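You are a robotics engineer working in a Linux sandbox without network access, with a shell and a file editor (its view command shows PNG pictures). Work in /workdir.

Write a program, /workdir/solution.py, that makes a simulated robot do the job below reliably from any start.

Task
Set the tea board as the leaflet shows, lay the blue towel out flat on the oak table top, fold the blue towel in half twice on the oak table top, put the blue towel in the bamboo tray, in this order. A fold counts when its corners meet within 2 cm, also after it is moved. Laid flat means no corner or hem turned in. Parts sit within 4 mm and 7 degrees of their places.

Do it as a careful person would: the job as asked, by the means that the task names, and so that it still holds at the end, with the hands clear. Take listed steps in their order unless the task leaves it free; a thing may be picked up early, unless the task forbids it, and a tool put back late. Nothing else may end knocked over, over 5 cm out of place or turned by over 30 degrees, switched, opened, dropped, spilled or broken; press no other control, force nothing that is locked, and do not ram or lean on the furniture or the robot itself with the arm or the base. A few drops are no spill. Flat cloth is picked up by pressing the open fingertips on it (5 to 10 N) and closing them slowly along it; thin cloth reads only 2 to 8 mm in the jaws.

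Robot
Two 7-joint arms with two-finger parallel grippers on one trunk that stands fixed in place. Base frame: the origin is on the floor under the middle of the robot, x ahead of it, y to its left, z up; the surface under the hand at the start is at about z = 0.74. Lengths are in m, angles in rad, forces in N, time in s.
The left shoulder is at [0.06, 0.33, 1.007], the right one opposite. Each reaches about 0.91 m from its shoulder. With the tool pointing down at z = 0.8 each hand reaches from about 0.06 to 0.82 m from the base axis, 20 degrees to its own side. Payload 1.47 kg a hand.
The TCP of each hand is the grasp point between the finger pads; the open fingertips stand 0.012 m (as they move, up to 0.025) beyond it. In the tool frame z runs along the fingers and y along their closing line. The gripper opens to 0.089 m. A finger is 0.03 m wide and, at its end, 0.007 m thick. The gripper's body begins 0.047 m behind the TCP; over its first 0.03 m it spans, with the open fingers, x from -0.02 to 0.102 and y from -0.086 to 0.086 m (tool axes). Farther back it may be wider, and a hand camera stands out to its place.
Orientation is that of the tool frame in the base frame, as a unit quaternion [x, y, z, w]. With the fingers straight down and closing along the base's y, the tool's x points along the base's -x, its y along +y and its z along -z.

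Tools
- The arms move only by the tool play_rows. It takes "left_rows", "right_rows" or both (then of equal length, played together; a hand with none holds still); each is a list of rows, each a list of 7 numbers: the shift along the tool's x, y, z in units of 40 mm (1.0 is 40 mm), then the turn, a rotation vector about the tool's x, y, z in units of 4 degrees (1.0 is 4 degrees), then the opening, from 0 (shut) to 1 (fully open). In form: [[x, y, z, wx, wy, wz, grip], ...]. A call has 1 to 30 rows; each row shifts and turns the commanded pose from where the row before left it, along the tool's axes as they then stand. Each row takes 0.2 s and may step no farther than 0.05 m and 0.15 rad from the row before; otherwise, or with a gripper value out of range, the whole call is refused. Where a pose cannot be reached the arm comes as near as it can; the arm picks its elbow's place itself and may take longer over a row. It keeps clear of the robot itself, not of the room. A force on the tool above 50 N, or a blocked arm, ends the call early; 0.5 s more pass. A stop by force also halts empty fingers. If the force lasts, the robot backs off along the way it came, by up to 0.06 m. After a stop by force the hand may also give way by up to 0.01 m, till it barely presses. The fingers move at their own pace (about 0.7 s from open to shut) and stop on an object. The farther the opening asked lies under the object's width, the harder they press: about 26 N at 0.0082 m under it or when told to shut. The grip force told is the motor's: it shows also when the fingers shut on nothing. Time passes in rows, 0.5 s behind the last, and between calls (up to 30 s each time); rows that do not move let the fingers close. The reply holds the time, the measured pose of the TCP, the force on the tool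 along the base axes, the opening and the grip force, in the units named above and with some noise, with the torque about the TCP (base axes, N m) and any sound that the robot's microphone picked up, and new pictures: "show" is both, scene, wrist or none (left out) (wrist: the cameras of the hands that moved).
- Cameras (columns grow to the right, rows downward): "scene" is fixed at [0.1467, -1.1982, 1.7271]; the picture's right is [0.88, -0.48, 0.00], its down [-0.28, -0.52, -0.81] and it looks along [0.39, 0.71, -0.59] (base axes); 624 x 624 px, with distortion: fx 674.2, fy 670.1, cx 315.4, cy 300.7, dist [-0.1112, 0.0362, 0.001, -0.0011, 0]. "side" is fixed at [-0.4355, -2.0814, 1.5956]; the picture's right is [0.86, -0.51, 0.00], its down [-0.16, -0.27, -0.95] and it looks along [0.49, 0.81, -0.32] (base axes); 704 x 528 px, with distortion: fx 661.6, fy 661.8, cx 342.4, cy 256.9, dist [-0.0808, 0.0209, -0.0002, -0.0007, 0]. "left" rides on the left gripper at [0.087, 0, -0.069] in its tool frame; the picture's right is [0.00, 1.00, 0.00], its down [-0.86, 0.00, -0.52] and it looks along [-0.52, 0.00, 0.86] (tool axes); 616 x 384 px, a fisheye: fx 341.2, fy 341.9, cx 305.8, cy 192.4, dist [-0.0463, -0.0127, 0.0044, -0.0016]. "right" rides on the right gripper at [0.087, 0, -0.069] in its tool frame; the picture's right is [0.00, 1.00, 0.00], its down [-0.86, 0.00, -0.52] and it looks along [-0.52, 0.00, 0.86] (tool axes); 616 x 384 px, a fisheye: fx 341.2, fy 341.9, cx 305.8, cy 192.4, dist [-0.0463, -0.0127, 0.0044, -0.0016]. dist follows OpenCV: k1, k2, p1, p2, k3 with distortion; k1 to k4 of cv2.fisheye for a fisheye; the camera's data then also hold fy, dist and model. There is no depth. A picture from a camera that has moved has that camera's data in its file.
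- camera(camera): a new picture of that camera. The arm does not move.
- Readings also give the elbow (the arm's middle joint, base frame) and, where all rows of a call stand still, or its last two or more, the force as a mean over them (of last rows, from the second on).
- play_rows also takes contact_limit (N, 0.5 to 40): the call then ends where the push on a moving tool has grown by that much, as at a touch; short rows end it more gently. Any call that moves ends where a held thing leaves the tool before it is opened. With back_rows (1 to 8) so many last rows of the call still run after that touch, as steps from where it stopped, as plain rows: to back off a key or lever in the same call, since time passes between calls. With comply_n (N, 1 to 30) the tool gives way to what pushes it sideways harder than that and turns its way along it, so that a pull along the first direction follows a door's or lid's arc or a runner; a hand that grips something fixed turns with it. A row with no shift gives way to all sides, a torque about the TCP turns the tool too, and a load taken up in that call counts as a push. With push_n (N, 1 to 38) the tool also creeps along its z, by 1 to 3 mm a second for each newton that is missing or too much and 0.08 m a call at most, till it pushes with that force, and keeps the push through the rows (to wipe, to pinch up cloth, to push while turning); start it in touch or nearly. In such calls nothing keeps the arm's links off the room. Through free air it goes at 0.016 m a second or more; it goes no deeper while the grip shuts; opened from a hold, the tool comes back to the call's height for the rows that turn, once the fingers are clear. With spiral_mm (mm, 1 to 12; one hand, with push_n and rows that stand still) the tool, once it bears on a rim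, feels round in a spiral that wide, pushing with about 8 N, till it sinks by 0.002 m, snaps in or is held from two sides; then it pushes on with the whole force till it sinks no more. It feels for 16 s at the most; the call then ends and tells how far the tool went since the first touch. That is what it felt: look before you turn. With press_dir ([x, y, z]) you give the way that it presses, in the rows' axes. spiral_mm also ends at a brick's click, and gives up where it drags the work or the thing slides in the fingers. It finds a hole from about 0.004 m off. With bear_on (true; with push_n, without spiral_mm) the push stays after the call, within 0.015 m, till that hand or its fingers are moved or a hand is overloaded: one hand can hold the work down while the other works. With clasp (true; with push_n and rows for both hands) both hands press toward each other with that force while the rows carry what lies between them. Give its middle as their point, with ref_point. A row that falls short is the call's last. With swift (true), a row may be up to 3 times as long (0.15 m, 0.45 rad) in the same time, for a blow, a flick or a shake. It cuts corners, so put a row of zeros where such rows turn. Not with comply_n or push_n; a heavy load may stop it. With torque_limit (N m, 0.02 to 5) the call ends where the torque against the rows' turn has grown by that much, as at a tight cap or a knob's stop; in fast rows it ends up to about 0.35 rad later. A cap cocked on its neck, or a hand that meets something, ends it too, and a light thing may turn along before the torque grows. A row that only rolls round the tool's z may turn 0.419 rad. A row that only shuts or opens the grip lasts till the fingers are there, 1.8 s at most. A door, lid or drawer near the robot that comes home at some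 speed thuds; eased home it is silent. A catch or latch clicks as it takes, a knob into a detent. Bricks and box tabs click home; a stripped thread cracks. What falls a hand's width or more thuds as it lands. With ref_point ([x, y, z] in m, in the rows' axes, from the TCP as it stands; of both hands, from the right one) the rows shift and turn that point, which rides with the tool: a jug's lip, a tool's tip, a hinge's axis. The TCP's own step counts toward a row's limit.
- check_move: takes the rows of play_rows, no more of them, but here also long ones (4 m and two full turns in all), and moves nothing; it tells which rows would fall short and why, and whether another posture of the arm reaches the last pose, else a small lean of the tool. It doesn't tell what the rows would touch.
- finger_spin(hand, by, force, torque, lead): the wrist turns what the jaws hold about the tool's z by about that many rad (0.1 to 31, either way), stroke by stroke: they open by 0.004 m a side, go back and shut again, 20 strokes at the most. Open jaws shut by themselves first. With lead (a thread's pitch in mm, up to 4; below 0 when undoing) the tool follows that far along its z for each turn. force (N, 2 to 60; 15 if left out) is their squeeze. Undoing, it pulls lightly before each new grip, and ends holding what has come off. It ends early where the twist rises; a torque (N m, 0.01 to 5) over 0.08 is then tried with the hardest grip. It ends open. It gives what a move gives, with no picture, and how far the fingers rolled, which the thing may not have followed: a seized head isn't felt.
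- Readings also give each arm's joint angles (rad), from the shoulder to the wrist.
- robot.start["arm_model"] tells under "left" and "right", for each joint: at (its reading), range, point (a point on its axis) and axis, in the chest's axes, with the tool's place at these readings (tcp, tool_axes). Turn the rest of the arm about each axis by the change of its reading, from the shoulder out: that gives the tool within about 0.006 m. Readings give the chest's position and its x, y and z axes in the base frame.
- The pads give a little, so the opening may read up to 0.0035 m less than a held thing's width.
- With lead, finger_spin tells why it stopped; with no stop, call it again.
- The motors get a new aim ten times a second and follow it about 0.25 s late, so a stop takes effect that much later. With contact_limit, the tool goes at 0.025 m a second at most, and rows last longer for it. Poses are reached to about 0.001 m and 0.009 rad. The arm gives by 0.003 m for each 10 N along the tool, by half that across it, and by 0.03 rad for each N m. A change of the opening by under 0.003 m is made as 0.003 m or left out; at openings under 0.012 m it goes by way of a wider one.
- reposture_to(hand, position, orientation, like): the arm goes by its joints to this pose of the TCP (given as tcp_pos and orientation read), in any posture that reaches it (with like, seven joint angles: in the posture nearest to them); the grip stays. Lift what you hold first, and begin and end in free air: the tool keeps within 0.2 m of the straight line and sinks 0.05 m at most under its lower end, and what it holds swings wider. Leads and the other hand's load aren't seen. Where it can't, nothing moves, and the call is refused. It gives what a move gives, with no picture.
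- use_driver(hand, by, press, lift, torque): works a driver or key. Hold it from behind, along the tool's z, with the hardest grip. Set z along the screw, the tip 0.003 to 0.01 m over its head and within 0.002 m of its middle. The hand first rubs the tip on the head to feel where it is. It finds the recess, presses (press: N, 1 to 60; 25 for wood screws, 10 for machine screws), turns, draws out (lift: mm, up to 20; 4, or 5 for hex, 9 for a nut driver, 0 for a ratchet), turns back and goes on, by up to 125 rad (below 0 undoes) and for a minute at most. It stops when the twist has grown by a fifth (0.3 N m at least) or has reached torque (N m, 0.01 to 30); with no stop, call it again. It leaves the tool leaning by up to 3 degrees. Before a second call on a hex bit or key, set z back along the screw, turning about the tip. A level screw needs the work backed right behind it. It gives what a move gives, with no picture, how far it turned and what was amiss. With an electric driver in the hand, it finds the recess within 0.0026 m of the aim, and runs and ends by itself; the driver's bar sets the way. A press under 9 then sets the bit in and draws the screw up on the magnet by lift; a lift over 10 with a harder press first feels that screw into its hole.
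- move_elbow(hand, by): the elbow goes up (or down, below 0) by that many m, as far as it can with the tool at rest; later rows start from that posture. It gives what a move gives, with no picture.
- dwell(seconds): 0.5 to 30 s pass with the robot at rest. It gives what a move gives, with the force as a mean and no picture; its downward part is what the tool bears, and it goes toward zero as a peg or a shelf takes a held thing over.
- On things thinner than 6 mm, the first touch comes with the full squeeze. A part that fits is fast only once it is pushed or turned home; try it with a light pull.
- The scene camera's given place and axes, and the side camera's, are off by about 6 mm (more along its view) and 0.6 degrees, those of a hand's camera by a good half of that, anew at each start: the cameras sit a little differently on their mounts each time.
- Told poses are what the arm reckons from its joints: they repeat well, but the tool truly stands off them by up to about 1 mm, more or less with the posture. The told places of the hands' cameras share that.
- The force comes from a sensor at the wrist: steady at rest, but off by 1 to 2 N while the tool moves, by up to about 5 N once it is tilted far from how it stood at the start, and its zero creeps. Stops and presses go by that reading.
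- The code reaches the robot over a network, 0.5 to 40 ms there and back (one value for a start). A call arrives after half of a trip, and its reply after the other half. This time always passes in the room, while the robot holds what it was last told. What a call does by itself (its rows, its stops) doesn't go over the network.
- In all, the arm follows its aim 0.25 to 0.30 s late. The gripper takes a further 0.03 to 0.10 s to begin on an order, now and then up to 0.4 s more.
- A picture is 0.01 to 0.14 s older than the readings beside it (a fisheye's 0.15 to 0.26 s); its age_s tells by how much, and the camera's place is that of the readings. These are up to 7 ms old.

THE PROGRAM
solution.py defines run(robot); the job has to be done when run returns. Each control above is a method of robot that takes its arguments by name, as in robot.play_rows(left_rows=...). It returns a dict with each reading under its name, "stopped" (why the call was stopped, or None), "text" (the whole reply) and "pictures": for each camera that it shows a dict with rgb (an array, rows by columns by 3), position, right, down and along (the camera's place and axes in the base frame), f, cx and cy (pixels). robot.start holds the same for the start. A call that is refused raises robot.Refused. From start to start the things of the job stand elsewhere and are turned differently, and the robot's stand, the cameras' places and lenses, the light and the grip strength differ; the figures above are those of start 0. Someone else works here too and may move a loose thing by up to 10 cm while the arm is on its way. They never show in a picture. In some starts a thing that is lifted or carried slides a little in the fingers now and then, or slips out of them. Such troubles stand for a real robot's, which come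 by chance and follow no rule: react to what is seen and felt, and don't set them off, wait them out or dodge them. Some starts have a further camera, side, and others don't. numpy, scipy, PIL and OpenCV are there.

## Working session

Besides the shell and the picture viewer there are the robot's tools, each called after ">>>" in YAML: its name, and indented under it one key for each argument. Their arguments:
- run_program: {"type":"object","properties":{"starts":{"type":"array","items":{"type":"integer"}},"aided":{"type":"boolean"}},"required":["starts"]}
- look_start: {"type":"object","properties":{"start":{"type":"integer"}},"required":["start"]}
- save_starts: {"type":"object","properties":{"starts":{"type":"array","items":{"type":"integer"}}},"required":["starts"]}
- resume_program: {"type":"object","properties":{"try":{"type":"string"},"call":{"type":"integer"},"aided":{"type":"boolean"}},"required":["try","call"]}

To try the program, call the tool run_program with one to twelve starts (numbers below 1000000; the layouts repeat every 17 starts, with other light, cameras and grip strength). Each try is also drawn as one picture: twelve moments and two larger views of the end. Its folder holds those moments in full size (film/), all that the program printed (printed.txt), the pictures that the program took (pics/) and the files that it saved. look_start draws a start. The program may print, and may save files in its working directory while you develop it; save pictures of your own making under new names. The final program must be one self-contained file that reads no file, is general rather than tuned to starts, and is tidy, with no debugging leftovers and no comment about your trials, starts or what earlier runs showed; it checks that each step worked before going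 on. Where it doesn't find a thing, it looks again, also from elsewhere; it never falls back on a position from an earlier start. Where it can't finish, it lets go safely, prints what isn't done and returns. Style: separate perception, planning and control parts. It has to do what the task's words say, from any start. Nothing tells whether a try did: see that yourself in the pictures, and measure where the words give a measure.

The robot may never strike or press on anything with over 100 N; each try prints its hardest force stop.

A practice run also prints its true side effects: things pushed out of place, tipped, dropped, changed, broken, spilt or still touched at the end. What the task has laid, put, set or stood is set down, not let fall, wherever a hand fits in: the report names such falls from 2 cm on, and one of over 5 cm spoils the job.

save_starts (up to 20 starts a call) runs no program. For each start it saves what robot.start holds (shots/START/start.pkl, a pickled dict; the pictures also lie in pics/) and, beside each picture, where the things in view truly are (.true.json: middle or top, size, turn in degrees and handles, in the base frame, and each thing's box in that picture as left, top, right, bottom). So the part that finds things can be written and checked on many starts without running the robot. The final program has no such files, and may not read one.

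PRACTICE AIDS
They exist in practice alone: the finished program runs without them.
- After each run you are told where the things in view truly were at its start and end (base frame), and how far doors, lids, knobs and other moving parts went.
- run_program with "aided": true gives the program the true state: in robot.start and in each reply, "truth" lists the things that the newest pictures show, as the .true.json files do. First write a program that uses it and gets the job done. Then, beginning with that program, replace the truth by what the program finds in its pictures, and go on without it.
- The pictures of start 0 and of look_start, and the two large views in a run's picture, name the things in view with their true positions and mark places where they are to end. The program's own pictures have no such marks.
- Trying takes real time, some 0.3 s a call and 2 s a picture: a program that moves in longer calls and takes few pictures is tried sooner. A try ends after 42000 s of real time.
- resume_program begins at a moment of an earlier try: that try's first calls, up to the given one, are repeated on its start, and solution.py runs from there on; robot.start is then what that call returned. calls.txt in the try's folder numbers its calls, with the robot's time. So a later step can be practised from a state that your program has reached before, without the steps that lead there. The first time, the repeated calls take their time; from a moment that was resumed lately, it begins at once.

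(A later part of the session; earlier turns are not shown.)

```bash
cd /workdir; cat parts/44_cloth_plan.py
```

```text
# ---------------------------------------------------------------- planning: handling the towel

TIP = finger_reach(0.0)
EASY_STRETCH, FULL_STRETCH = 0.6, 0.635


@dataclass
class Hold:
    """A pinch on the towel's edge: one fingertip lands on bare table, the other depth inside.
    The hand leans a little, so that the one on the table bears too."""
    point: np.ndarray
    inward: float
    depth: float = 0.036
    tilt: float = 0.03

    @property
    def opening(self):
        return self.depth + 0.012

    def pose(self, yaw, z):
        middle = self.point + heading(self.inward) * (self.depth - self.opening / 2)
        pose = Pose(at(middle, z), yaw, heading(self.inward) * self.tilt)
        return pose.shifted(-finger_reach(self.opening) * pose.axes[:, 2])


@dataclass
class Lay:
    """A place for cloth of some length, and the way along which the hands drag it there."""
    middle: np.ndarray
    way: float
    length: float
    merit: float = 0.0

    SLIDE = 0.07

    def track(self):
        """The way of the fingertips, or of the point between them, with heights over the table."""
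        last = self.length / 2 - 0.028
        first = last - self.length - self.SLIDE + 0.028
        stops = ((first, self.length + 0.005), (first + 0.05, self.length - 0.035), (last - 0.035, 0.035), (last, 0.014))
        return np.array([at(self.middle + ahead * heading(self.way), height) for ahead, height in stops])

    def across(self):
        """From the right hand to the left one."""
        side = left_of(heading(self.way))
        return side if side[1] > 0 else -side


@dataclass
class Grasp:
    """Holds for one hand or both, the yaws to take them at, and how far the hands turn afterward."""
    holds: dict
    yaws: dict
    turn: float
    merit: float


class Surroundings:
    """The bare table that the towel may lie on, and the things that the hands must keep clear of."""

    def __init__(self, surface, board, tray, clutter, z):
        self.z = z
        rim, outs = tray.rim(41)
        self.clutter = np.vstack([clutter] + [at(rim + side * 0.003 * outs, z + TRAY_RIM) for side in (-1, 1)])
        on_board = np.all(abs(turned(MAP_GRID - board.middle[:2], -board.yaw)) < BOARD_SIZE / 2, -1)
        free = surface & ~on_board & (tray.beyond(MAP_GRID) > 0.003)
        self.room = (ndimage.distance_transform_edt(free) - ndimage.distance_transform_edt(~free) - 0.5) * MAP_STEP

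    def room_at(self, points):
        """How far points are from anything but bare table."""
        return self.room[map_cells(points)]


def fingertips_at(hand, place, yaw, lean=(0.0, 0.0)):
    """The pose with the shut fingertips at a place, leaning outward if the arm needs that."""
    outward = unit(place[:2] - SHOULDER[hand][:2])
    for angle in np.arange(0.0, 1.2, 0.05):
        pose = Pose(place, yaw, np.asarray(lean) + outward * angle)
        pose = pose.shifted(-TIP * pose.axes[:, 2])
        if arm_stretch(hand, pose) < EASY_STRETCH + 0.03 * (place[2] < 0.8):
            break
    return pose


def hand_points(pose, opening):
    """Points all over a hand, as clutter for the other one."""
    shares = np.array(list(itertools.product((0, 0.5, 1), (0, 1), (0, 0.5, 1))))
    local = np.vstack([low + shares * (high - low) for low, high in hand_boxes(opening)])
    return pose.p + np.vstack([local, local * [1, -1, 1]]) @ pose.axes.T


def arms_apart(places):
    """How far the right arm stays to the right of the left hand, and the left arm to the left of the right one."""
    gaps = []
    for hand, side in (("right", 1), ("left", -1)):
        arm, other = places[hand] - SHOULDER[hand][:2], places[OTHER[hand]] - SHOULDER[hand][:2]
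        beyond = other @ unit(arm) > norm(arm)
        gaps.append(norm(other - arm) if beyond else side * other @ left_of(unit(arm)))
    return min(gaps)


def plan_lay(around, hands, length, ways):
    """The best place to lay a cloth that hangs from the hands, dragging it along one of the ways."""
    half, along = length / 2, np.linspace(0, 1, 7)[:, None]
    edge = np.array([[half, 0], [half, SIDE / 2], [-half, SIDE / 2], [-half, 0]] if len(hands) == 2 else
                    [[half, 0], [half, 0.03], [-0.3 * half, 0.11], [-half, 0.02]])
    shape = np.vstack([a + along * (b - a) for a, b in zip(edge, edge[1:])])
    shape = np.vstack([shape, shape * [1, -1], shape * [1, 0]])
    slid = shape[shape[:, 0] < -0.9 * half] - [Lay.SLIDE, 0.0]
    middles = MAP_GRID[::2][around.room[::2] > 0.09]
    lays = []
    for way in ways if len(middles) else ():
        room = np.hstack([around.room_at(middles[:, None] + turned(shape, way)),
                          around.room_at(middles[:, None] + turned(slid, way)) + 0.045])
        merit = -10 * np.mean(np.maximum(0.05 - room, 0) ** 2, 1) / 0.05 - 4 * np.maximum(0.008 - room.min(1), 0)
        lay = Lay(np.zeros(2), way, length)
        for hand in SHOULDER:
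            side = (SIDE / 2 if hand == "left" else -SIDE / 2) * lay.across() * (len(hands) == 2)
            for stop, limit in ((lay.track()[0], 0.66 - 0.5 * (length - SIDE)), (lay.track()[-1], 0.67)):
                reach = np.linalg.norm(middles + stop[:2] + side - SHOULDER[hand][:2], axis=1)
                merit -= (hand in hands) * np.maximum(reach - limit, 0.22 - reach).clip(0) + 0.01 * reach
        best = int(np.argmax(merit))
        lays.append(Lay(middles[best], way, length, merit[best] - 0.02 * abs(math.sin(way)) * (len(hands) == 2)))
    return max(lays, key=lambda lay: lay.merit, default=None)


def plan_grasp(holds, turn, ends, around, yaws_now, lean=(0.0, 0.0)):
    """The best yaws for holds, such that the hands still fit when they have turned by turn and
    stand with the lean at the places ends. The merit is the least room; None if there is none."""
    def options(hand):
        hold = holds[hand]
        (low, high), (low_after, high_after) = yaw_range(hand, hold.point), yaw_range(hand, ends[hand])
        found = []
        for yaw in wrap(hold.inward + math.pi / 2, math.pi) + math.pi * np.arange(-3, 4):
            if low <= yaw <= high and low_after <= yaw + turn <= high_after:
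                first, last = hold.pose(yaw, around.z), fingertips_at(hand, ends[hand], yaw + turn, lean)
                room = min(3 * hand_room(first, hold.opening, around.clutter) - 0.009,
                           3 * hand_room(last, 0.035, around.clutter) - 0.009, FULL_STRETCH - arm_stretch(hand, first))
                found.append((first, last, room))
        return found

    best = None
    for choice in itertools.product(*map(options, holds)):
        room = min(0.03, *(room for _, _, room in choice))
        if len(choice) == 2:
            opening = max(hold.opening for hold in holds.values())
            room = min(room, *(hand_room(choice[0][k], opening, hand_points(choice[1][k], opening)) - 0.012 for k in (0, 1)))
        yaws = {hand: first.yaw for hand, (first, _, _) in zip(holds, choice)}
        merit = room - 0.0005 * sum(abs(yaws[hand] - yaws_now[hand]) for hand in holds)
        if room > 0 and (best is None or merit > best.merit):
            best = Grasp(holds, yaws, turn, merit)
    return best


# ---------------------------------------------------------------- planning: spreading the towel

def hold_at(cloth, index, depth):
    index %= len(cloth.outline)
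    return Hold(cloth.outline[index], angle_of(cloth.inward[index]), depth)


def corner_holds(cloth, corner, side, depth):
    """Holds on one side of a corner (0 is the counterclockwise one), each with its worth."""
    for inset, worth in ((0.018, 1.0), (0.032, 0.8)):
        place = corner.point + (inset + 0.8 * corner.missing) * corner.sides[side]
        point = cloth.outline[np.argmin(np.linalg.norm(cloth.outline - place, axis=1))]
        yield Hold(point, angle_of(corner.sides[side]) + (math.pi / 2, -math.pi / 2)[side], depth), worth


def hold_pairs(cloth, depth):
    """Pairs of holds as (worth, hold, hold, whether both are at corners). Hung from the two ends
    of a hem the towel comes flat; from a corner and another place it shows that corner's neighbour."""
    def is_direct(first, last):
        way = cloth.stretch(first, last)
        return len(way) * cloth.PACE < 1.15 * norm(cloth.outline[way[0]] - cloth.outline[way[-1]]) + 0.02

    straight = np.exp(-(ndimage.maximum_filter1d(abs(cloth.bends(7)), 11, mode="wrap") / 0.7) ** 2)
    for a, b in itertools.permutations(cloth.corners, 2):
        apart, direct = norm(a.point - b.point), is_direct(a.index, b.index)
        if 0.14 < apart < SIDE + 0.02:
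            worth = a.chance * b.chance * (1.0 if direct else 0.55) * min(1.0, 0.2 + 3 * apart)
            for (first, x), (second, y) in itertools.product(corner_holds(cloth, a, 0, depth), corner_holds(cloth, b, 1, depth)):
                yield worth * x * y, first, second, direct and apart > SIDE - 0.04
    for corner, side in itertools.product(cloth.corners, (0, 1)):
        for index in range(0, len(cloth.outline), 6):
            ends = (corner.index, index) if side == 0 else (index, corner.index)
            way, apart = cloth.stretch(*ends), norm(cloth.outline[index] - corner.point)
            if 0.14 < apart < SIDE and len(way) < 0.55 * len(cloth.outline):
                on_hem = cloth.hem[way].mean() * cloth.hem[index] * is_direct(*ends)
                worth = (corner.chance * straight[index] * (0.08 + 0.14 * cloth.level[index] + 1.5 * apart * on_hem)
                         * min(1.0, 0.3 / (len(way) * cloth.PACE)))
                for first, x in corner_holds(cloth, corner, side, depth):
                    yield worth * x, first, hold_at(cloth, index, depth), False


def plan_two_hand_spread(cloth, around, yaws_now, depth):
    """A grasp and a lay that drags the cloth after the hands without turning it over; or None."""
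    lays, best, best_worth = {}, None, 0.02
    for worth, a, b, whole_hem in sorted(hold_pairs(cloth, depth), key=lambda pair: -pair[0])[:150]:
        for right, left in ((a, b), (b, a)):
            across = left.point - right.point
            if worth <= best_worth or unit(across)[1] < -0.35 or arms_apart({"left": left.point, "right": right.point}) < 0.13:
                continue
            way = 0.0 if (cloth.middle - right.point) @ left_of(across) > 0 else math.pi
            if (way, whole_hem) not in lays:
                lays[way, whole_hem] = plan_lay(around, list(SHOULDER), SIDE if whole_hem else SIDE + 0.04,
                                                way + np.radians(np.arange(-20, 21, 5)))
            lay = lays[way, whole_hem]
            if lay is None:
                continue
            half = at(lay.across() * (SIDE / 2 - 0.02), 0.0)
            ends = {"right": lay.track()[-1] + around.z * UP - half, "left": lay.track()[-1] + around.z * UP + half}
            turn = wrap(angle_of(lay.across()) - angle_of(across))
            grasp = plan_grasp({"right": right, "left": left}, turn, ends, around, yaws_now)
            if grasp and worth * (0.85 + 5 * grasp.merit) * (1 - 0.1 * abs(turn)) > best_worth:
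                best, best_worth = (grasp, lay), worth * (0.85 + 5 * grasp.merit) * (1 - 0.1 * abs(turn))
    return best


def plan_one_hand_spread(cloth, around, yaws_now, depth):
    """Like plan_two_hand_spread, for one hand: hung from one tip, all of the cloth comes loose."""
    holds = [(worth * (0.2 + corner.chance + max(0.0, corner.sides[0] @ corner.sides[1])), hold)
             for corner in cloth.corners for side in (0, 1) for hold, worth in corner_holds(cloth, corner, side, depth)]
    holds += [(0.1 * cloth.level[index], hold_at(cloth, index, depth)) for index in range(0, len(cloth.outline), 12)]
    lays = {hand: plan_lay(around, [hand], 1.3 * SIDE, np.radians(np.arange(0, 360, 15))) for hand in SHOULDER}
    for _, hold in sorted(holds, key=lambda entry: -entry[0]):
        plans = []
        for hand, lay in ((hand, lay) for hand, lay in lays.items() if lay):
            turn = wrap(lay.way - angle_of(hold.point - cloth.middle))
            for choice in (turn, turn - math.copysign(2 * math.pi, turn)):
                grasp = plan_grasp({hand: hold}, choice, {hand: lay.track()[-1] + around.z * UP}, around, yaws_now)
                plans += [(grasp, lay)] if grasp else []
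        if plans:
            return max(plans, key=lambda plan: plan[0].merit + plan[1].merit - 0.003 * abs(plan[0].turn))
    return None


# ---------------------------------------------------------------- planning: folding and stowing

@dataclass
class Fold:
    """A grasp on one edge, and where the fingertips bring it; they end leaning back over the cloth."""
    grasp: Grasp
    ends: dict
    way: np.ndarray
    lean: float

    ARCH = ((0.03, 0.03), (0.2, 0.075), (0.42, 0.105), (0.58, 0.1), (0.85, 0.048))

    def track(self, hand, start, z):
        """The fingertips' places and leans."""
        end = self.ends[hand]
        stops = [at(start[:2] + share * (end - start)[:2], z + height) for share, height in self.ARCH] + [end]
        return stops, [-self.way * self.lean * min(1.0, 1.2 * share) for share, _ in self.ARCH + ((1.0, 0.0),)]


def plan_fold(corners, shares, around, yaws_now, depth, short, lean, height):
    """The best way to lay one edge of a rectangle of cloth on the opposite one, so that a long
    side is halved. The holds are at shares of the edge's length; None if no edge can be taken."""
    folds = []
    for i in range(4):
        a, b, c, d = np.roll(corners, -i, 0)
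        way = unit(c + d - a - b)
        if norm(c + d - a - b) / 2 < 0.8 * SIDE:
            continue
        pairs = [(Hold(a + t * (b - a), angle_of(left_of(b - a)), depth), at(d + t * (c - d) - short * way, around.z + height))
                 for t in shares]
        for hands in itertools.permutations(SHOULDER, len(pairs)):
            holds, ends = (dict(zip(hands, column)) for column in zip(*pairs))
            if len(hands) == 2 and min(arms_apart({hand: hold.point for hand, hold in holds.items()}),
                                       arms_apart({hand: end[:2] for hand, end in ends.items()})) < 0.15:
                continue
            beyond = {hand: end + at(0.04 * way, 0.005) for hand, end in ends.items()}
            grasp = plan_grasp(holds, 0.0, beyond, around, yaws_now, -way * lean)
            if grasp:
                kept = min(-fingertips_at(hand, end, 0.0, -way * lean).lean @ way for hand, end in beyond.items())
                grasp.merit += 0.1 * (kept - lean) - 0.003 * way @ [1.0, 1.0]
                folds.append(Fold(grasp, ends, way, lean))
    return max(folds, key=lambda fold: fold.grasp.merit, default=None)


def plan_stow(corners, spine, tray, around, yaws_now, depth):
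    """A grasp on the folded towel's spine, the edge that faces the way spine, and the fingertips'
    way from there into the tray; None if there is none."""
    middle, edges = corners.mean(0), (corners + np.roll(corners, 1, 0)) / 2
    point = max(edges, key=lambda edge: edge @ spine)
    hold, half = Hold(point, angle_of(middle - point), depth, 0.06), norm(point - middle)
    plans = []
    for hand, way in itertools.product(SHOULDER, tray.yaw + np.arange(4) * math.pi / 2):
        stops = ((-half - 0.02, 2 * half + 0.035), (-half + 0.02, 2 * half - 0.01), (half - 0.05, 0.045), (half - 0.022, 0.026))
        track = [at(tray.middle + ahead * heading(way), around.z + up) for ahead, up in stops]
        grasp = plan_grasp({hand: hold}, wrap(way + math.pi - hold.inward), {hand: track[-1]}, around, yaws_now)
        if grasp and max(norm((stop - SHOULDER[hand])[:2]) for stop in track) < 0.66:
            lift = [at(point + 0.3 * (middle - point), around.z + 0.045), at(middle, track[0][2])]
            plans.append((grasp, lift + track))
    return max(plans, key=lambda plan: 0.2 * plan[0].merit - 0.01 * abs(plan[0].turn), default=None)
```

```bash
cd /workdir; cat parts/50_control.py parts/60_station.py parts/75_cloth_hands.py parts/80_towel.py
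```

```text
# ---------------------------------------------------------------- control

class Arms:
    """Turns poses into rows, and keeps the newest readings."""

    ROW_TIME = 0.2
    ROW_TURN = 0.145

    def __init__(self, robot):
        self.robot = robot
        self.reading = robot.start
        self.yaw = {"left": 0.0, "right": 0.0}
        self.grip = {hand: min(1.0, self.opening(hand) / MAX_OPENING) for hand in self.yaw}

    def pose(self, hand):
        axes = Rotation.from_quat(self.reading[hand + "_orientation"]).as_matrix()
        return Pose.from_axes(self.reading[hand + "_tcp_pos"], axes, self.yaw[hand])

    def opening(self, hand):
        return self.reading[hand + "_opening"]

    def force(self, hand):
        return np.array(self.reading[hand + "_force"])

    def move(self, paths, speed=0.22, openings=None, rest=0, **options):
        """Takes the hands through their waypoints together; True if nothing stopped them."""
        tracks = {hand: [self.pose(hand)] for hand in paths}
        for goals in zip(*paths.values()):
            legs = [(tracks[hand][-1], goal) for hand, goal in zip(paths, goals)]
            count = max(self._rows_needed(a, b, speed) for a, b in legs)
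            for hand, (a, b) in zip(paths, legs):
                tracks[hand] += [a.toward(b, (i + 1) / count) for i in range(count)]
        for hand, width in (openings or {}).items():
            self.grip[hand] = float(np.clip(width / MAX_OPENING, 0, 1))
        tracks = {hand: track + track[-1:] * rest for hand, track in tracks.items()}
        grips = {hand: [self.grip[hand]] * (len(track) - 1) for hand, track in tracks.items()}
        return self.play(tracks, grips, **options)

    def go(self, hand, *waypoints, opening=None, **options):
        openings = None if opening is None else {hand: opening}
        return self.move({hand: waypoints}, openings=openings, **options)

    def jaws(self, openings, rows=1, before=0, after=0, **options):
        """Changes the openings evenly over some rows, with the hands at rest."""
        tracks, grips = {}, {}
        for hand, width in openings.items():
            first, last = self.grip[hand], float(np.clip(width / MAX_OPENING, 0, 1))
            grips[hand] = [first] * before + list(np.linspace(first, last, rows + 1)[1:]) + [last] * after
            tracks[hand] = [self.pose(hand)] * (len(grips[hand]) + 1)
            self.grip[hand] = last
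        return self.play(tracks, grips, **options)

    def play(self, tracks, grips, **options):
        """Plays tracks of poses. Where an arm falls short, it tries again with its elbow raised."""
        done, total, setbacks = 0, len(next(iter(grips.values()))), 0
        while done < total:
            end = min(done + 30, total)
            rows = {hand + "_rows": [self._row(a, b, grip) for a, b, grip in
                                     zip(track[done:end], track[done + 1:], grips[hand][done:])]
                    for hand, track in tracks.items()}
            self.reading = self.robot.play_rows(**rows, **options)
            reached = {hand: self._follow(hand, track, done, end) for hand, track in tracks.items()}
            if self.reading["stopped"]:
                return False
            short = [hand for hand in tracks if hand + " hand out of reach" in self.reading["text"]]
            if short:
                setbacks += 1
                if setbacks > 2:
                    return False
                for hand in short:
                    self.raise_elbow(hand, 0.0)
                end = min(min(reached.values()), total - 1)
                if not self._rejoin({hand: track[end] for hand, track in tracks.items()}):
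                    return False
            done = end
        return True

    def raise_elbow(self, hand, leeway=0.13):
        """Turning the hand makes the elbow drift sideways and down; this brings it back."""
        pose = self.pose(hand)
        wrist = pose.p - 0.247 * pose.axes[:, 2] - SHOULDER[hand]
        elbow = np.array(self.reading[hand + "_elbow"]) - SHOULDER[hand]
        if abs(elbow[:2] @ left_of(unit(wrist[:2]))) > leeway:
            self.reading = self.robot.move_elbow(hand=hand, by=0.25)

    def wound_up(self, hand):
        return max(abs(angle) for angle in self.reading[hand + "_joint angles"][0:5:2]) > 2.2

    def reposture(self, hand, pose):
        """Goes to a pose in free air by the joints, into an easy posture."""
        try:
            self.reading = self.robot.reposture_to(
                hand=hand, position=pose.p.tolist(), orientation=Rotation.from_matrix(pose.axes).as_quat().tolist(),
                like=easy_posture(hand, pose))
        except self.robot.Refused:
            return False
        self.yaw[hand] = pose.yaw
        return True

    def _follow(self, hand, track, first, last):
        """The index of the pose that the hand has come to; it also tells the yaw's whole turns."""
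        here = self.pose(hand)
        index = min(range(last, first - 1, -1),
                    key=lambda i: norm(track[i].p - here.p) + 0.1 * abs(wrap(track[i].yaw - here.yaw)))
        self.yaw[hand] = track[index].yaw
        return index

    def _rejoin(self, poses):
        rows = {}
        for hand, goal in poses.items():
            steps = [self.pose(hand).toward(goal, t) for t in np.linspace(0, 1, 5)]
            rows[hand + "_rows"] = [self._row(a, b, self.grip[hand]) for a, b in zip(steps, steps[1:])]
        self.reading = self.robot.play_rows(**rows)
        return not self.reading["stopped"] and "out of reach" not in self.reading["text"]

    def _rows_needed(self, a, b, speed):
        turn = abs(b.yaw - a.yaw) + norm(b.lean - a.lean)
        return max(1, math.ceil(norm(b.p - a.p) / (speed * self.ROW_TIME) - 0.02), math.ceil(turn / self.ROW_TURN))

    @staticmethod
    def _row(a, b, grip):
        shift = a.axes.T @ (b.p - a.p) / 0.04
        turn = Rotation.from_matrix(a.axes.T @ b.axes).as_rotvec() / math.radians(4)
        return [float(v) for v in (*shift, *turn, grip)]


# ---------------------------------------------------------------- the robot at its table

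class Unfinished(Exception):
    """A step that could not be done."""


class Station:
    """The arms, their cameras and what is known of the table."""

    TRAVEL = 0.2            # height over the table at which an empty hand is above everything

    def __init__(self, robot):
        self.robot = robot
        self.arms = Arms(robot)
        self.mounts = {"left": np.zeros(6), "right": np.zeros(6)}
        self.z = 0.74
        self.table = TableMap()

    def view(self, hand):
        picture = self.robot.camera(camera=hand)["pictures"][hand]
        return View(picture, self.arms.pose(hand), self.arms.opening(hand), self.mounts[hand])

    def travel(self, poses, openings=None, rest=0, ceiling=None):
        """Moves empty hands to poses, by way of a height that clears the things on the table."""
        level = self.z + (ceiling or self.TRAVEL)
        for _ in range(2):
            starts = {hand: self.arms.pose(hand) for hand in poses}
            far = any(norm((pose.p - starts[hand].p)[:2]) > 0.02 or abs(pose.yaw - starts[hand].yaw) > 0.2
                      for hand, pose in poses.items())
            stops = [stop for stop in (starts, poses) if far and min(pose.p[2] for pose in stop.values()) < level - 0.005]
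            ways = {hand: [stop[hand].at_height(max(level, stop[hand].p[2])) for stop in stops] + [pose]
                    for hand, pose in poses.items()}
            if self.arms.move(ways, speed=0.24, openings=openings, rest=rest):
                for hand in poses:
                    self.arms.raise_elbow(hand)
                return True
            for hand in poses:
                self.unwind(hand)
        return False

    def unwind(self, hand):
        """Draws an empty hand back into free air and gives its arm an easy posture there."""
        here, home = self.arms.pose(hand), self.home(hand)
        self.arms.go(hand, here.at_height(max(here.p[2], home.p[2])))
        self.arms.go(hand, replace(self.arms.pose(hand), p=(here.p + home.p) / 2).at_height(home.p[2]))
        self.arms.reposture(hand, home)

    def home(self, hand):
        place = np.array([0.36, SHOULDER[hand][1], self.z + 0.3])
        return Pose(place, allowed_yaw(hand, place, self.arms.pose(hand).yaw))

    def look_from(self, hand, pose, opening=None, ceiling=None):
        self.travel({hand: pose}, None if opening is None else {hand: opening}, rest=2, ceiling=ceiling)
        return self.view(hand)

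    def park(self, hand):
        self.travel({hand: self.home(hand)})
        if self.arms.wound_up(hand):
            self.arms.reposture(hand, self.home(hand))


# ---------------------------------------------------------------- control: hands on the towel

class ClothHands:
    """Pinches the towel with one hand or two, moves it by the fingertips and lets go of it."""

    EMPTY = 0.0007          # jaws that close to less than this hold nothing
    FIRM = 0.0013           # and to less than this, too little

    def __init__(self, station):
        self.station, self.arms = station, station.arms
        self.hands = []

    def tips(self, hand):
        pose = self.arms.pose(hand)
        return pose.p + TIP * pose.axes[:, 2]

    def yaws(self):
        return {hand: self.arms.pose(hand).yaw for hand in SHOULDER}

    def holding(self):
        return [hand for hand in self.hands if self.arms.opening(hand) > self.EMPTY]

    def approach(self, grasp):
        """Brings the hands over their holds; a hand that has none gets out of the way."""
        poses = {hand: hold.pose(grasp.yaws[hand], self.station.z).shifted(0.07 * UP) for hand, hold in grasp.holds.items()}
        openings = {hand: hold.opening for hand, hold in grasp.holds.items()}
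        if len(poses) == 1:
            other = OTHER[next(iter(poses))]
            return self.station.travel({**poses, other: self.station.home(other)}, openings, rest=1, ceiling=0.15)
        across = poses["left"].p - poses["right"].p
        more = unit(across) * max(0.0, 0.26 - norm(across)) / 2 + 0.055 * UP
        wide = {"left": poses["left"].shifted(more), "right": poses["right"].shifted(more * [-1, -1, 1])}
        return self.station.travel(wide, openings, ceiling=0.15) and \
            self.arms.move({hand: [pose] for hand, pose in poses.items()}, speed=0.15, rest=1)

    def pinch(self, grasp):
        """Presses the open fingertips down and shuts them slowly; True if every hand has cloth."""
        self.hands = list(grasp.holds)
        poses = {hand: hold.pose(grasp.yaws[hand], self.station.z) for hand, hold in grasp.holds.items()}
        if not self.arms.move({hand: [pose.shifted(0.028 * UP)] for hand, pose in poses.items()}, speed=0.12):
            return False
        self.arms.move({hand: [pose.shifted(0.005 * UP)] for hand, pose in poses.items()}, speed=0.025, contact_limit=8)
        if any(self.arms.pose(hand).p[2] > pose.p[2] + 0.016 for hand, pose in poses.items()):
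            return False
        self.arms.jaws(dict.fromkeys(poses, 0.0), rows=7, before=3, after=1, push_n=7)
        return all(self.FIRM < self.arms.opening(hand) and self.tips(hand)[2] < self.station.z + 0.016 for hand in poses)

    def carry(self, ways, turns=None, leans=None, speed=0.2, **options):
        """Takes the fingertips along ways; turns and leans, if given, are the hands' at each stop.
        True if all hands still hold the cloth then."""
        paths = {hand: [fingertips_at(hand, place, self.arms.pose(hand).yaw + (turns[i] if turns else 0.0),
                                      leans[i] if leans else (0, 0)) for i, place in enumerate(way)]
                 for hand, way in ways.items()}
        return self.arms.move(paths, speed=speed, **options) and self.holding() == self.hands

    def middle(self):
        return np.mean([self.tips(hand) for hand in self.hands], axis=0)

    def carry_middle(self, way, turns=None, slack=0.0, **options):
        """Like carry, for the point between the hands; they turn round it."""
        offsets = {hand: (self.tips(hand) - self.middle())[:2] for hand in self.hands}
        return self.carry({hand: [place + at(turned(offset - slack / 2 * unit(offset), turns[i] if turns else 0.0), 0.0)
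                                  for i, place in enumerate(way)] for hand, offset in offsets.items()}, turns, **options)

    def stretch(self, most):
        """Draws the hands apart until the cloth is taut."""
        left, right = self.tips("left"), self.tips("right")
        more = (most - norm(left - right)) / 2 * unit(left - right) * [1, 1, 0]
        if norm(left - right) < most - 0.004:
            self.carry({"left": [left + more], "right": [right - more]}, speed=0.014, contact_limit=2.5)

    def let_go(self, away=(0.0, 0.0), opening=0.046):
        """Opens the jaws, draws them along the table by away, and lifts them."""
        self.arms.jaws(dict.fromkeys(self.hands, opening), rows=2)
        poses = {hand: self.arms.pose(hand) for hand in self.hands}
        self.arms.move({hand: [pose.shifted(at(away, 0.005)), pose.shifted(at(away, 0.06))] for hand, pose in poses.items()},
                       speed=0.12)
        self.hands = []

# ---------------------------------------------------------------- the job: the towel

class Towel:
    """Spreads the towel, folds it twice and lays it in the tray. The right hand does the looking."""

    LOOKOUTS = ((0.42, 0.16), (0.4, -0.2), (0.3, 0.2), (0.55, 0.1), (0.45, -0.45))
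    SPREADS = 14

    def __init__(self, station, tea):
        self.station, self.arms, self.tea, self.z = station, station.arms, tea, station.z
        self.hands = ClothHands(station)
        self.tray = self.around = None
        self.place = tea.towel[:, :2].mean(0) if len(tea.towel) else np.array(self.LOOKOUTS[0])
        self.misses = 0

    # -- looking

    def view_of(self, place):
        """A picture from high over a place, with the left hand out of it."""
        bearing = angle_of(place - SHOULDER["right"][:2])
        reach = min(norm(place - SHOULDER["right"][:2]) - 0.07, 0.6)
        pose = looking_at(at(SHOULDER["right"][:2] + reach * heading(bearing), self.z), 0.45, bearing - math.pi, 0.6)
        aside = np.array([0.36, np.clip(place[1] + 0.36, 0.45, 0.65), self.z + 0.28])
        self.station.travel({"right": pose, "left": Pose(aside, allowed_yaw("left", aside, self.arms.pose("left").yaw))},
                            {"right": MAX_OPENING}, rest=2, ceiling=0.15)
        view = self.station.view("right")
        self.station.table.add(view, self.z)
        return view

    def find_tray(self):
        for place in ([] if self.tray is None else [self.tray.middle]) + [np.array(place) for place in self.LOOKOUTS]:
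            found = find_tray(self.view_of(place), self.z)
            if found:
                self.tray = found
                return
        raise Unfinished("the tray was not found")

    def look(self):
        """The towel as it lies now; the tray and the free room are brought up to date as well."""
        for place in [None, None] + [np.array(place) for lookout in self.LOOKOUTS for place in (lookout, None) if place]:
            view = self.view_of(self.place if place is None else place)
            cloth = Cloth(view, self.z, self.place if place is None else place)
            if cloth.found:
                self.place = cloth.middle
            if cloth.whole:
                break
        if not cloth.found:
            raise Unfinished("the towel was not found")
        if self.tray is None or fit_tray(view, self.tray, self.z).quality < 0.6:
            self.tray = find_tray(view, self.z) or self.tray
        if self.tray is None:
            self.find_tray()
        self.station.table.add_under(cloth.grid[cloth.mask][::5])
        self.tea.towel = np.zeros((0, 3))
        self.around = Surroundings(self.station.table.surface(), self.tea.board, self.tray, self.tea.clutter(), self.z)
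        return cloth

    # -- handling

    def depth(self):
        """A pinch that has missed is tried again a little deeper."""
        return 0.036 + 0.007 * (self.misses % 3)

    def take(self, grasp, cloth, leeway):
        """Pinches the towel, unless it no longer lies within leeway of where it was seen."""
        if self.hands.approach(grasp) and all(cloth.moved(self.station.view(hand), hold.point, self.z) < leeway
                                              for hand, hold in grasp.holds.items()):
            if self.hands.pinch(grasp):
                self.misses = 0
                return True
            self.hands.let_go()
        self.misses += 1
        return False

    def spread(self):
        """Hangs the towel from what can be taken of it and lays it down again, until it is flat."""
        best, stalled = 0.0, 0
        for _ in range(self.SPREADS):
            cloth = self.look()
            if cloth.is_flat():
                return cloth
            if not self.misses:
                stalled = 0 if cloth.area > best + 0.004 or cloth.area > 0.8 * SIDE ** 2 else stalled + 1
                best = max(best, cloth.area)
            planners = (plan_two_hand_spread, plan_one_hand_spread)
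            if stalled >= 2 or self.misses >= 3:
                planners, best, stalled = planners[::-1], 0.0, 0
            plan = next(filter(None, (planner(cloth, self.around, self.hands.yaws(), self.depth()) for planner in planners)), None)
            if plan is None:
                raise Unfinished("the towel lies where it cannot be taken")
            if self.take(plan[0], cloth, 0.018):
                self.hang_and_lay(*plan)
        raise Unfinished("the towel did not come flat")

    def hang_and_lay(self, grasp, lay):
        hands, track = self.hands, lay.track() + self.z * UP
        start, high = hands.middle(), at(lay.middle, track[0][2])
        rise = [start + 0.04 * UP, at((2 * start + high) / 3, self.z + 0.2), high]
        onward = [high + share * (track[0] - high) for share in (0.25, 0.5, 0.75, 1.0)]
        hanging = hands.carry_middle(rise + onward, [0, 0, 0] + [share * grasp.turn for share in (0.25, 0.5, 0.75, 1.0)],
                                     slack=0.004, rest=1)
        if hanging and len(hands.hands) == 2:
            hands.stretch(SIDE - 0.02)
        if hands.holding():
            hands.hands = hands.holding()
            hands.carry_middle(track, slack=0.006, rest=1)
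        hands.let_go(self.LAY_WIPE * heading(lay.way))
        self.place = lay.middle

    LAY_WIPE = 0.02
    SHORT, LEAN, HEIGHT, WIPE, OPEN = 0.025, 0.5, 0.02, 0.05, 0.035

    def fold(self, cloth, corners, shares):
        """Lays one edge on the opposite one; returns the way that it went, or None if it was not taken."""
        fold = plan_fold(corners, shares, self.around, self.hands.yaws(), self.depth(), self.SHORT, self.LEAN, self.HEIGHT)
        if fold is None:
            raise Unfinished("there is no room to fold the towel")
        if not self.take(fold.grasp, cloth, 0.008):
            return None
        tracks = {hand: fold.track(hand, self.hands.tips(hand), self.z) for hand in self.hands.hands}
        self.hands.carry({hand: stops for hand, (stops, _) in tracks.items()}, leans=next(iter(tracks.values()))[1], speed=0.12, rest=1)
        self.hands.let_go(self.WIPE * fold.way, self.OPEN)
        return fold.way

    def stow(self, cloth, spine):
        plan = plan_stow(cloth.box(), spine, self.tray, self.around, self.hands.yaws(), self.depth() + 0.004)
        if plan is None:
            raise Unfinished("the folded towel cannot be brought to the tray")
        grasp, track = plan
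        if not self.take(grasp, cloth, 0.01):
            return False
        self.hands.carry_middle(track[:3], [0, 0, grasp.turn], speed=0.12, rest=2)
        self.hands.carry_middle(track[3:], speed=0.1, rest=1)
        self.hands.let_go(opening=0.04)
        self.place = self.tray.middle
        return True
```

```bash
cd /workdir; cat parts/70_tea.py dev/wrap.py dev/exp2.py
```

```text
# ---------------------------------------------------------------- the job: the tea set

class TeaSet:
    """As the leaflet shows: the teapot in the big ring, with its spout to the left when seen
    from it toward the cups; then the infuser in it, the lid on that, and a cup in each small ring."""

    HAND = "right"
    LOOKOUTS = ((0.41, 0.02), (0.41, -0.36), (0.3, -0.2), (0.33, 0.1), (0.48, -0.52), (0.55, -0.15))
    FOOT_OVER_BOARD = {POT: 0.0, INFUSER: 0.028, LID: 0.059, CUP: 0.0}
    SEATED = 0.0025         # a part that stops higher than this over its seat has landed on an edge
    TRIES = 6

    def __init__(self, station):
        self.station, self.arms = station, station.arms
        self.board = None
        self.loose, self.placed = [], []
        self.towel = np.zeros((0, 3))

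    def run(self):
        for hand in SHOULDER:
            self.arms.reposture(hand, self.station.home(hand))
        self.survey(self.calibrate())
        for kind in (POT, INFUSER, LID):
            self.set_part(kind, POT_SEAT)
        for seat in sorted(CUP_SEATS, key=lambda seat: -self.board.point(seat)[0]):
            self.set_part(CUP, seat)

    # -- finding things

    def lookout(self, index):
        place = at(self.LOOKOUTS[index], self.station.z)
        pose = looking_at(place, 0.43, allowed_yaw(self.HAND, place, 0.0), 0.42)
        return self.station.look_from(self.HAND, pose, MAX_OPENING)

    def find_board(self):
        views = []
        for index in range(len(self.LOOKOUTS)):
            views.append(self.lookout(index))
            found = [find_board(view, self.station.z, MAP_LOW, MAP_HIGH) for view in views[-2:] if index > 0]
            if any(found):
                self.board = max(filter(None, found), key=lambda board: board.quality)
                return views
        raise Unfinished("the tea board was not found")

    def calibrate(self):
        """Looks at the board from all round, to learn how the camera sits on the hand.
        Returns the views from the lookouts."""
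        for _ in range(3):
            far = self.find_board()
            middle = self.board.point((0, 0))
            stands = ((allowed_yaw(self.HAND, middle, 0.0), 0.27, 0.0), (-1.57, 0.24, 0.3), (-3.14, 0.3, 0.6), (-4.6, 0.24, 0.1))
            near = [self.station.look_from(self.HAND, looking_at(middle, distance, yaw, tilt), ceiling=0.12)
                    for yaw, distance, tilt in stands]
            mount, board = calibrate(near + far[-2:], self.board)
            if all(fit_board([view], board).quality > 0.55 for view in near):
                self.station.mounts[self.HAND], self.board = mount, board
                for view in far:
                    view.remount(mount)
                return far
        raise Unfinished("the tea board could not be measured")

    def survey(self, views=()):
        """Finds the loose parts afresh, from more places as long as some are missing."""
        views, self.loose = list(views), []
        for index in range(len(self.LOOKOUTS)):
            if index >= len(views):
                views.append(self.lookout(index))
                self.follow_board(views[index])
            self.station.table.add(views[index], self.station.z)
            self.station.table.add_under(board_points(self.board))
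            self.note_parts(views[index])
            if index > 0 and not any(self.missing(kind) for kind in self.FOOT_OVER_BOARD):
                break
        self.towel = towel_points(views, self.station.z)
        self.station.table.add_under(np.vstack([self.towel] + [body_points(thing) for thing in self.loose]))
        for pot in (thing for thing in self.loose if thing.kind is POT):
            pot.spout, _ = find_spout(views, pot.foot)

    def missing(self, kind, among=None):
        among = self.loose + self.placed if among is None else among
        return (4 if kind is CUP else 1) - sum(thing.kind is kind for thing in among)

    def note_parts(self, view):
        """Adds what the view shows to the loose parts; of two at one place, the clearer is kept."""
        surface = ndimage.binary_dilation(self.station.table.surface(), np.ones((9, 9)))
        things = list(self.loose)
        for kind in (kind for kind in self.FOOT_OVER_BOARD if self.missing(kind, self.placed)):
            for thing in find_parts(view, kind, self.station.z, MAP_LOW, MAP_HIGH, 6):
                if self.over_board(thing.foot):
                    top = view.slide_to(thing.foot + kind.height * UP, self.station.z + BOARD_TOP + kind.height)
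                    thing = fit_part(view, kind, top - kind.height * UP)
                if surface[map_cells(thing.foot)]:
                    thing.quality += 0.3 * (kind is POT) - 0.3 * norm(thing.foot[:2] - view.place[:2])
                    things.append(thing)
        self.loose = []
        for thing in sorted(things, key=lambda thing: -thing.quality):
            apart = all(norm((thing.foot - other.foot)[:2]) > 0.6 * (thing.kind.radius + other.kind.radius)
                        for other in self.loose + self.placed)
            if apart and self.missing(thing.kind):
                self.loose.append(thing)

    def over_board(self, place):
        return bool(np.all(abs(turned(place[:2] - self.board.middle[:2], -self.board.yaw)) < BOARD_SIZE / 2))

    def free_rings(self, but=None):
        """The rings that nothing hides, leaving out the one at the place but."""
        hidden = [thing.foot for thing in self.placed] + ([] if but is None else [but])
        return [ring for ring in RINGS if all(norm((self.board.point(ring[0]) - h)[:2]) > 0.02 for h in hidden)]

    def follow_board(self, view, but=None):
        """Measures the board anew, and tells if it has been moved; what stands on it has gone along."""
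        rings = self.free_rings(but)
        here = fit_board([view], self.board, rings)
        found = here if here.quality > 0.45 else find_board(view, self.station.z, MAP_LOW, MAP_HIGH, rings)
        if found is None or (found is not here and found.quality < here.quality + 0.2):
            return False
        found.yaw = self.board.yaw + wrap(found.yaw - self.board.yaw, math.pi)
        shift = max(norm(found.point(seat) - self.board.point(seat)) for seat, _, _ in RINGS)
        print("   board", round(shift * 1000, 1), round(found.quality, 2))
        if norm(view.place - found.middle) > 0.3 and shift < 0.012:
            return False
        for thing in self.placed:
            local = turned(thing.foot[:2] - self.board.middle[:2], -self.board.yaw)
            thing.foot = at(found.point(local), thing.foot[2])
            thing.spout += found.yaw - self.board.yaw
        self.board = found
        return shift > 0.005

    def clutter(self, but=None):
        things = [body_points(thing) for thing in self.loose + self.placed if thing is not but]
        return np.vstack(things + [board_points(self.board), self.towel, self.station.table.backdrop(self.station.z)])

    def seat_of(self, kind, local):
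        if kind in (INFUSER, LID):
            return at(self.placed[-1].foot, self.board.point(local)[2] + self.FOOT_OVER_BOARD[kind])
        return self.board.point(local)

    def hover(self, thing, yaw):
        back = 0.04 * heading(yaw) if thing.kind is POT else np.zeros(2)
        pose = Pose(thing.foot + at(-back, thing.kind.height + 0.06), yaw)
        return self.station.look_from(self.HAND, pose, approach_opening(thing.kind), ceiling=0.15)

    def refind(self, thing, view, least=0.45):
        """Measures a part anew, if it is still near where it was."""
        found = fit_part(view, thing.kind, thing.foot)
        if found.quality < least:
            near = find_parts(view, thing.kind, thing.foot[2], thing.foot[:2] - 0.12, thing.foot[:2] + 0.12)
            others = [other for other in self.loose + self.placed if other is not thing and other.kind is thing.kind]
            near = [t for t in near if all(norm((t.foot - other.foot)[:2]) > 0.025 for other in others)]
            found = min(near, key=lambda t: norm(t.foot - thing.foot), default=None)
        thing.quality = found.quality if found else 0.0
        if found:
            thing.foot = found.foot
        return found is not None

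    def measure_pot(self, pot):
        """Tells the spout from the handle, from the side."""
        for _ in range(3):
            low, high = yaw_range(self.HAND, pot.foot)
            yaws = [yaw for yaw in wrap(pot.spout) + math.pi * np.arange(-2.5, 2) if low <= yaw <= high]
            yaw = min(yaws, key=lambda yaw: abs(yaw - self.arms.pose(self.HAND).yaw))
            view = self.station.look_from(self.HAND, looking_at(pot.foot + 0.04 * UP, 0.22, yaw, -0.15), ceiling=0.15)
            if not self.refind(pot, view):
                return False
            pot.spout, margin = find_spout([view], pot.foot)
            if margin > 0.08 and abs(wrap(pot.spout - yaw - math.pi / 2, math.pi)) < 0.7:
                return True
        return False

    # -- moving them

    def set_part(self, kind, local):
        for _ in range(self.TRIES):
            things = [thing for thing in self.loose if thing.kind is kind]
            if things:
                thing = min(things, key=lambda thing: norm(thing.foot - self.board.point(local)))
                if self.take_and_set(thing, local):
                    self.loose.remove(thing)
                    self.placed.append(thing)
                    return
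                if thing.quality > 0:
                    continue
            self.survey()
        raise Unfinished(f"the {kind.name} is not in its place")

    def take_and_set(self, thing, local):
        """One try. If it fails, thing.quality tells whether the thing's place is still known."""
        kind = thing.kind
        if kind is POT and not self.measure_pot(thing):
            return False
        take, put = plan_grip(self.HAND, thing, self.seat_of(kind, local), self.board.yaw + math.pi / 2,
                              self.clutter(but=thing), self.arms.pose(self.HAND).yaw)
        before = thing.foot
        if not self.refind(thing, self.hover(thing, take)) or norm(thing.foot - before) > 0.012:
            return False
        if not self.grip(thing, take):
            return False
        origin, gap = thing.foot, self.deliver(thing, local, put)
        if gap is None and self.holds(kind) and self.carry(thing, origin, take):
            self.lower(holding(kind, origin, take))
        self.let_go(kind)
        thing.quality = 0.0
        return gap is not None and self.is_seated(thing, local, sure=gap < self.SEATED)

    def grip(self, thing, yaw):
        kind = thing.kind
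        pose = holding(kind, thing.foot, yaw)
        over = pose.shifted(UP * (kind.height - kind.grip_height + 0.004))
        if self.arms.go(self.HAND, over.at_height(self.arms.pose(self.HAND).p[2]), over, rest=1, speed=0.15):
            self.arms.go(self.HAND, pose, speed=0.025, contact_limit=7)
        if norm(self.arms.pose(self.HAND).p - pose.p) < 0.004:
            self.arms.jaws({self.HAND: max(0.0, kind.grip_width - 0.012)})
            if self.holds(kind):
                return True
        self.let_go(kind)
        return False

    def holds(self, kind):
        return abs(self.arms.opening(self.HAND) - kind.grip_width + 0.001) < 0.005

    def deliver(self, thing, local, yaw):
        """Carries a held part to its seat, also if that has moved, and lowers it there.
        Returns how far above the seat it stopped, or None."""
        kind, start = thing.kind, self.arms.pose(self.HAND)
        spout_offset, in_hand = thing.spout - start.yaw, start.p[2] - thing.foot[2]
        for _ in range(3):
            if kind is POT:
                yaw += wrap(self.board.yaw + math.pi / 2 - spout_offset - yaw)
            if not self.carry(thing, self.seat_of(kind, local), yaw):
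                return None
            view = self.station.view(self.HAND)
            foot = self.arms.pose(self.HAND).p - in_hand * UP
            if self.follow_board(view, but=foot):
                continue
            seen = fit_part(view, kind, foot, (0.0005, 0.0005, 0.01), (0.01, 0.004, 0.002))
            slid = foot[2] - seen.foot[2] if seen.quality > 0.6 else 0.0
            print("   in hand", np.round((seen.foot - foot) * 1000, 1), round(seen.quality, 2))
            thing.foot, thing.spout = self.seat_of(kind, local), yaw + spout_offset
            fingers_on_pot = 0.008 if kind is INFUSER else 0.0
            gap = self.feel_into_seat(Pose(thing.foot + (in_hand + max(slid * (slid > 0.006), fingers_on_pot)) * UP, yaw))
            return gap if self.holds(kind) else None
        return None

    def carry(self, thing, seat, yaw):
        """Brings a held part to just over a seat; False if it did not get there."""
        kind, start = thing.kind, self.arms.pose(self.HAND)
        clutter, in_hand = self.clutter(but=thing), holding(kind, np.zeros(3), yaw).p
        radius = 0.08 if kind is POT else max(kind.radius, kind.grip_width / 2 + 0.013) + 0.007
        end = seat + {INFUSER: 0.044, LID: 0.016}.get(kind, 0.014) * UP
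        way = plan_carry(start.p - in_hand, end, radius, clutter, self.station.table.surface())
        lengths = np.cumsum([1e-6] + [norm((b - a)[:2]) + 1e-6 for a, b in zip(way, way[1:])])
        poses = [holding(kind, foot, start.yaw + share * (yaw - start.yaw))
                 for foot, share in zip(way, (lengths - lengths[0]) / (lengths[-1] - lengths[0]))]
        poses = keep_clear(poses, kind.grip_width, clutter) + [holding(kind, end, yaw)]
        arrived = self.arms.go(self.HAND, *poses, speed=0.16, rest=2)
        thing.foot = self.arms.pose(self.HAND).p - in_hand
        return arrived and self.holds(kind)

    def lower(self, goal, over=0.01):
        """Lowers the hand until its load touches; returns how far above the goal that was."""
        here = self.arms.pose(self.HAND)
        over = goal.at_height(max(here.p[2] - 0.002, goal.p[2] + over))
        self.arms.go(self.HAND, here.at_height(over.p[2]), over, rest=1, speed=0.05)
        self.arms.go(self.HAND, goal.shifted(-0.005 * UP), speed=0.015, contact_limit=3)
        print("   lower: ended", np.round((self.arms.pose(self.HAND).p - goal.p) * 1000, 1))
        return self.arms.pose(self.HAND).p[2] - goal.p[2]

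    def feel_into_seat(self, goal):
        """Lowers a part; if it lands on an edge, tries a little to each side."""
        tries = [(self.lower(goal), goal)]
        for side in spokes(4):
            if tries[-1][0] < self.SEATED:
                break
            beside = goal.shifted(at(0.0016 * side, 0.0))
            tries.append((self.lower(beside, tries[-1][0] + 0.002), beside))
        gap, best = min(tries, key=lambda tried: tried[0])
        return gap if best is tries[-1][1] else self.lower(best, tries[-1][0] + 0.002)

    def let_go(self, kind):
        self.arms.jaws({self.HAND: approach_opening(kind)})
        here = self.arms.pose(self.HAND)
        self.arms.go(self.HAND, here.shifted(UP * (kind.height - kind.grip_height + 0.01)), speed=0.1)

    def is_seated(self, thing, local, sure):
        """Looks at a part that was set down; unless it was felt to sit, the picture has to be clear."""
        view = self.hover(thing, self.arms.pose(self.HAND).yaw)
        self.follow_board(view, but=thing.foot)
        seat = self.seat_of(thing.kind, local)
        if not self.refind(thing, view, 0.25 if sure else 0.45):
            return False
        print("   seated:", thing.kind.name, np.round((thing.foot - seat) * 1000, 1), round(thing.quality, 2))
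        miss = norm((thing.foot - seat)[:2])
        return miss < 0.004 if sure else miss < 0.002 and thing.quality > 0.8


import os, time, json, pickle, glob as _glob, traceback, builtins
T0 = time.time()
START = int(os.getcwd().split('start')[-1].split('_')[0]) if 'start' in os.getcwd() else -1
np.set_printoptions(suppress=True, precision=4, linewidth=200)
def print(*a):
    with open('log.txt', 'a') as f: builtins.print(*a, file=f)
class Spy:
    def __init__(s, robot):
        s.r = robot; s.start = robot.start; s.Refused = robot.Refused; s.n = 0; s.last = robot.start; s.truth = robot.start.get('truth'); s.station = None; s.cloth = False
    def __getattr__(s, name):
        def call(**kw):
            s.n += 1
            r = getattr(s.r, name)(**kw)
            if r.get('truth'): s.truth = r['truth']
            who = [f.name for f in traceback.extract_stack()[:-1] if f.name not in ('call', 'play', 'move', 'go', '<module>', 'run', '<listcomp>')][-3:]
            if name == 'camera':
                f = sorted(_glob.glob('pics/*.png'))[-1]
                h = kw['camera']
                json.dump({'opening': s.last.get(h + '_opening'), 'tcp': s.last.get(h + '_tcp_pos'), 'quat': s.last.get(h + '_orientation'), 'truth': r.get('truth'), 'who': who, 'call': s.n,
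                           'mount': list(s.station.mounts[h]) if s.station and h in s.station.mounts else None, 'z': s.station.z if s.station else 0.74}, open(f[:-4] + '.meta', 'w'))
                with open('trace.txt', 'a') as o: o.write('%d camera %s %s\n' % (s.n, f, '/'.join(who)))
            elif 'time' in r:
                s.last = r
                line = '%d t=%.1f real=%.0f %s %s' % (s.n, r['time'], time.time() - T0, '/'.join(who), (r['stopped'] or '')[:110])
                for h in ('left', 'right'):
                    if h + '_rows' in kw or kw.get('hand') == h:
                        line += ' | %s %s F%s op%.4f ff%.0f q %s' % (h[0], r[h + '_tcp_pos'], r[h + '_force'], r[h + '_opening'], r[h + '_finger_force'], ' '.join('%.1f' % q for q in r[h + '_joint angles']))
                extra = [l for l in r['text'].split('\n') if not l.startswith(('left_', 'right_', 'chest', 'time', 'left joints', 'right joints', 'stopped'))]
                if extra and name != 'move_elbow': line += ' !! ' + ' '.join(extra)[:200]
                t = s.towel()
                if t and s.cloth: line += '\n        towel %s open %.2f top %.3f' % (t['own_corners'], t['lies_open'], t['top_z'])
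                with open('trace.txt', 'a') as o: o.write(line + '\n')
            return r
        return call
    def towel(s):
        for t in s.truth or []:
            if 'towel' in t['name']: return t
def tea_errors(truth):
    get = lambda n: [t for t in truth if t['name'] == n]
    if not get('tea board'): return 'no board'
    b = get('tea board')[0]; B = Board(at(b['centre'][:2], 0.74), math.radians(b['yaw'])); out = []
    for n in ('clay teapot', 'tea infuser', 'teapot lid'):
        for t in get(n): out.append('%s %.1f z%.3f t%s' % (n[-3:], 1000 * norm(np.array(t['centre'][:2]) - B.point(POT_SEAT)[:2]), t['foot_top_z'][0], t['tilt']) + (' yaw%d' % np.degrees(wrap(math.radians(t['yaw'] - b['yaw']))) if 'clay' in n else ''))
    for t in get('tea cup'): out.append('cup %.1f z%.3f t%s' % (1000 * min(norm(np.array(t['centre'][:2]) - B.point(s)[:2]) for s in CUP_SEATS), t['foot_top_z'][0], t['tilt']))
    return ' | '.join(out)
def run(robot):
    spy = Spy(robot); st = Station(spy); spy.station = st
    tea = TeaSet(st)
    try:
        tea.run()
        st.look_from('right', looking_at(tea.board.point((0, 0)), 0.33, -math.pi))
        print('RESULT', tea_errors(spy.truth))
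    except Exception as e:
        print(traceback.format_exc()); builtins.print('FAILED', repr(e))
    print('mount', st.mounts['right'] * 1000, st.z, 'real', time.time() - T0)
```

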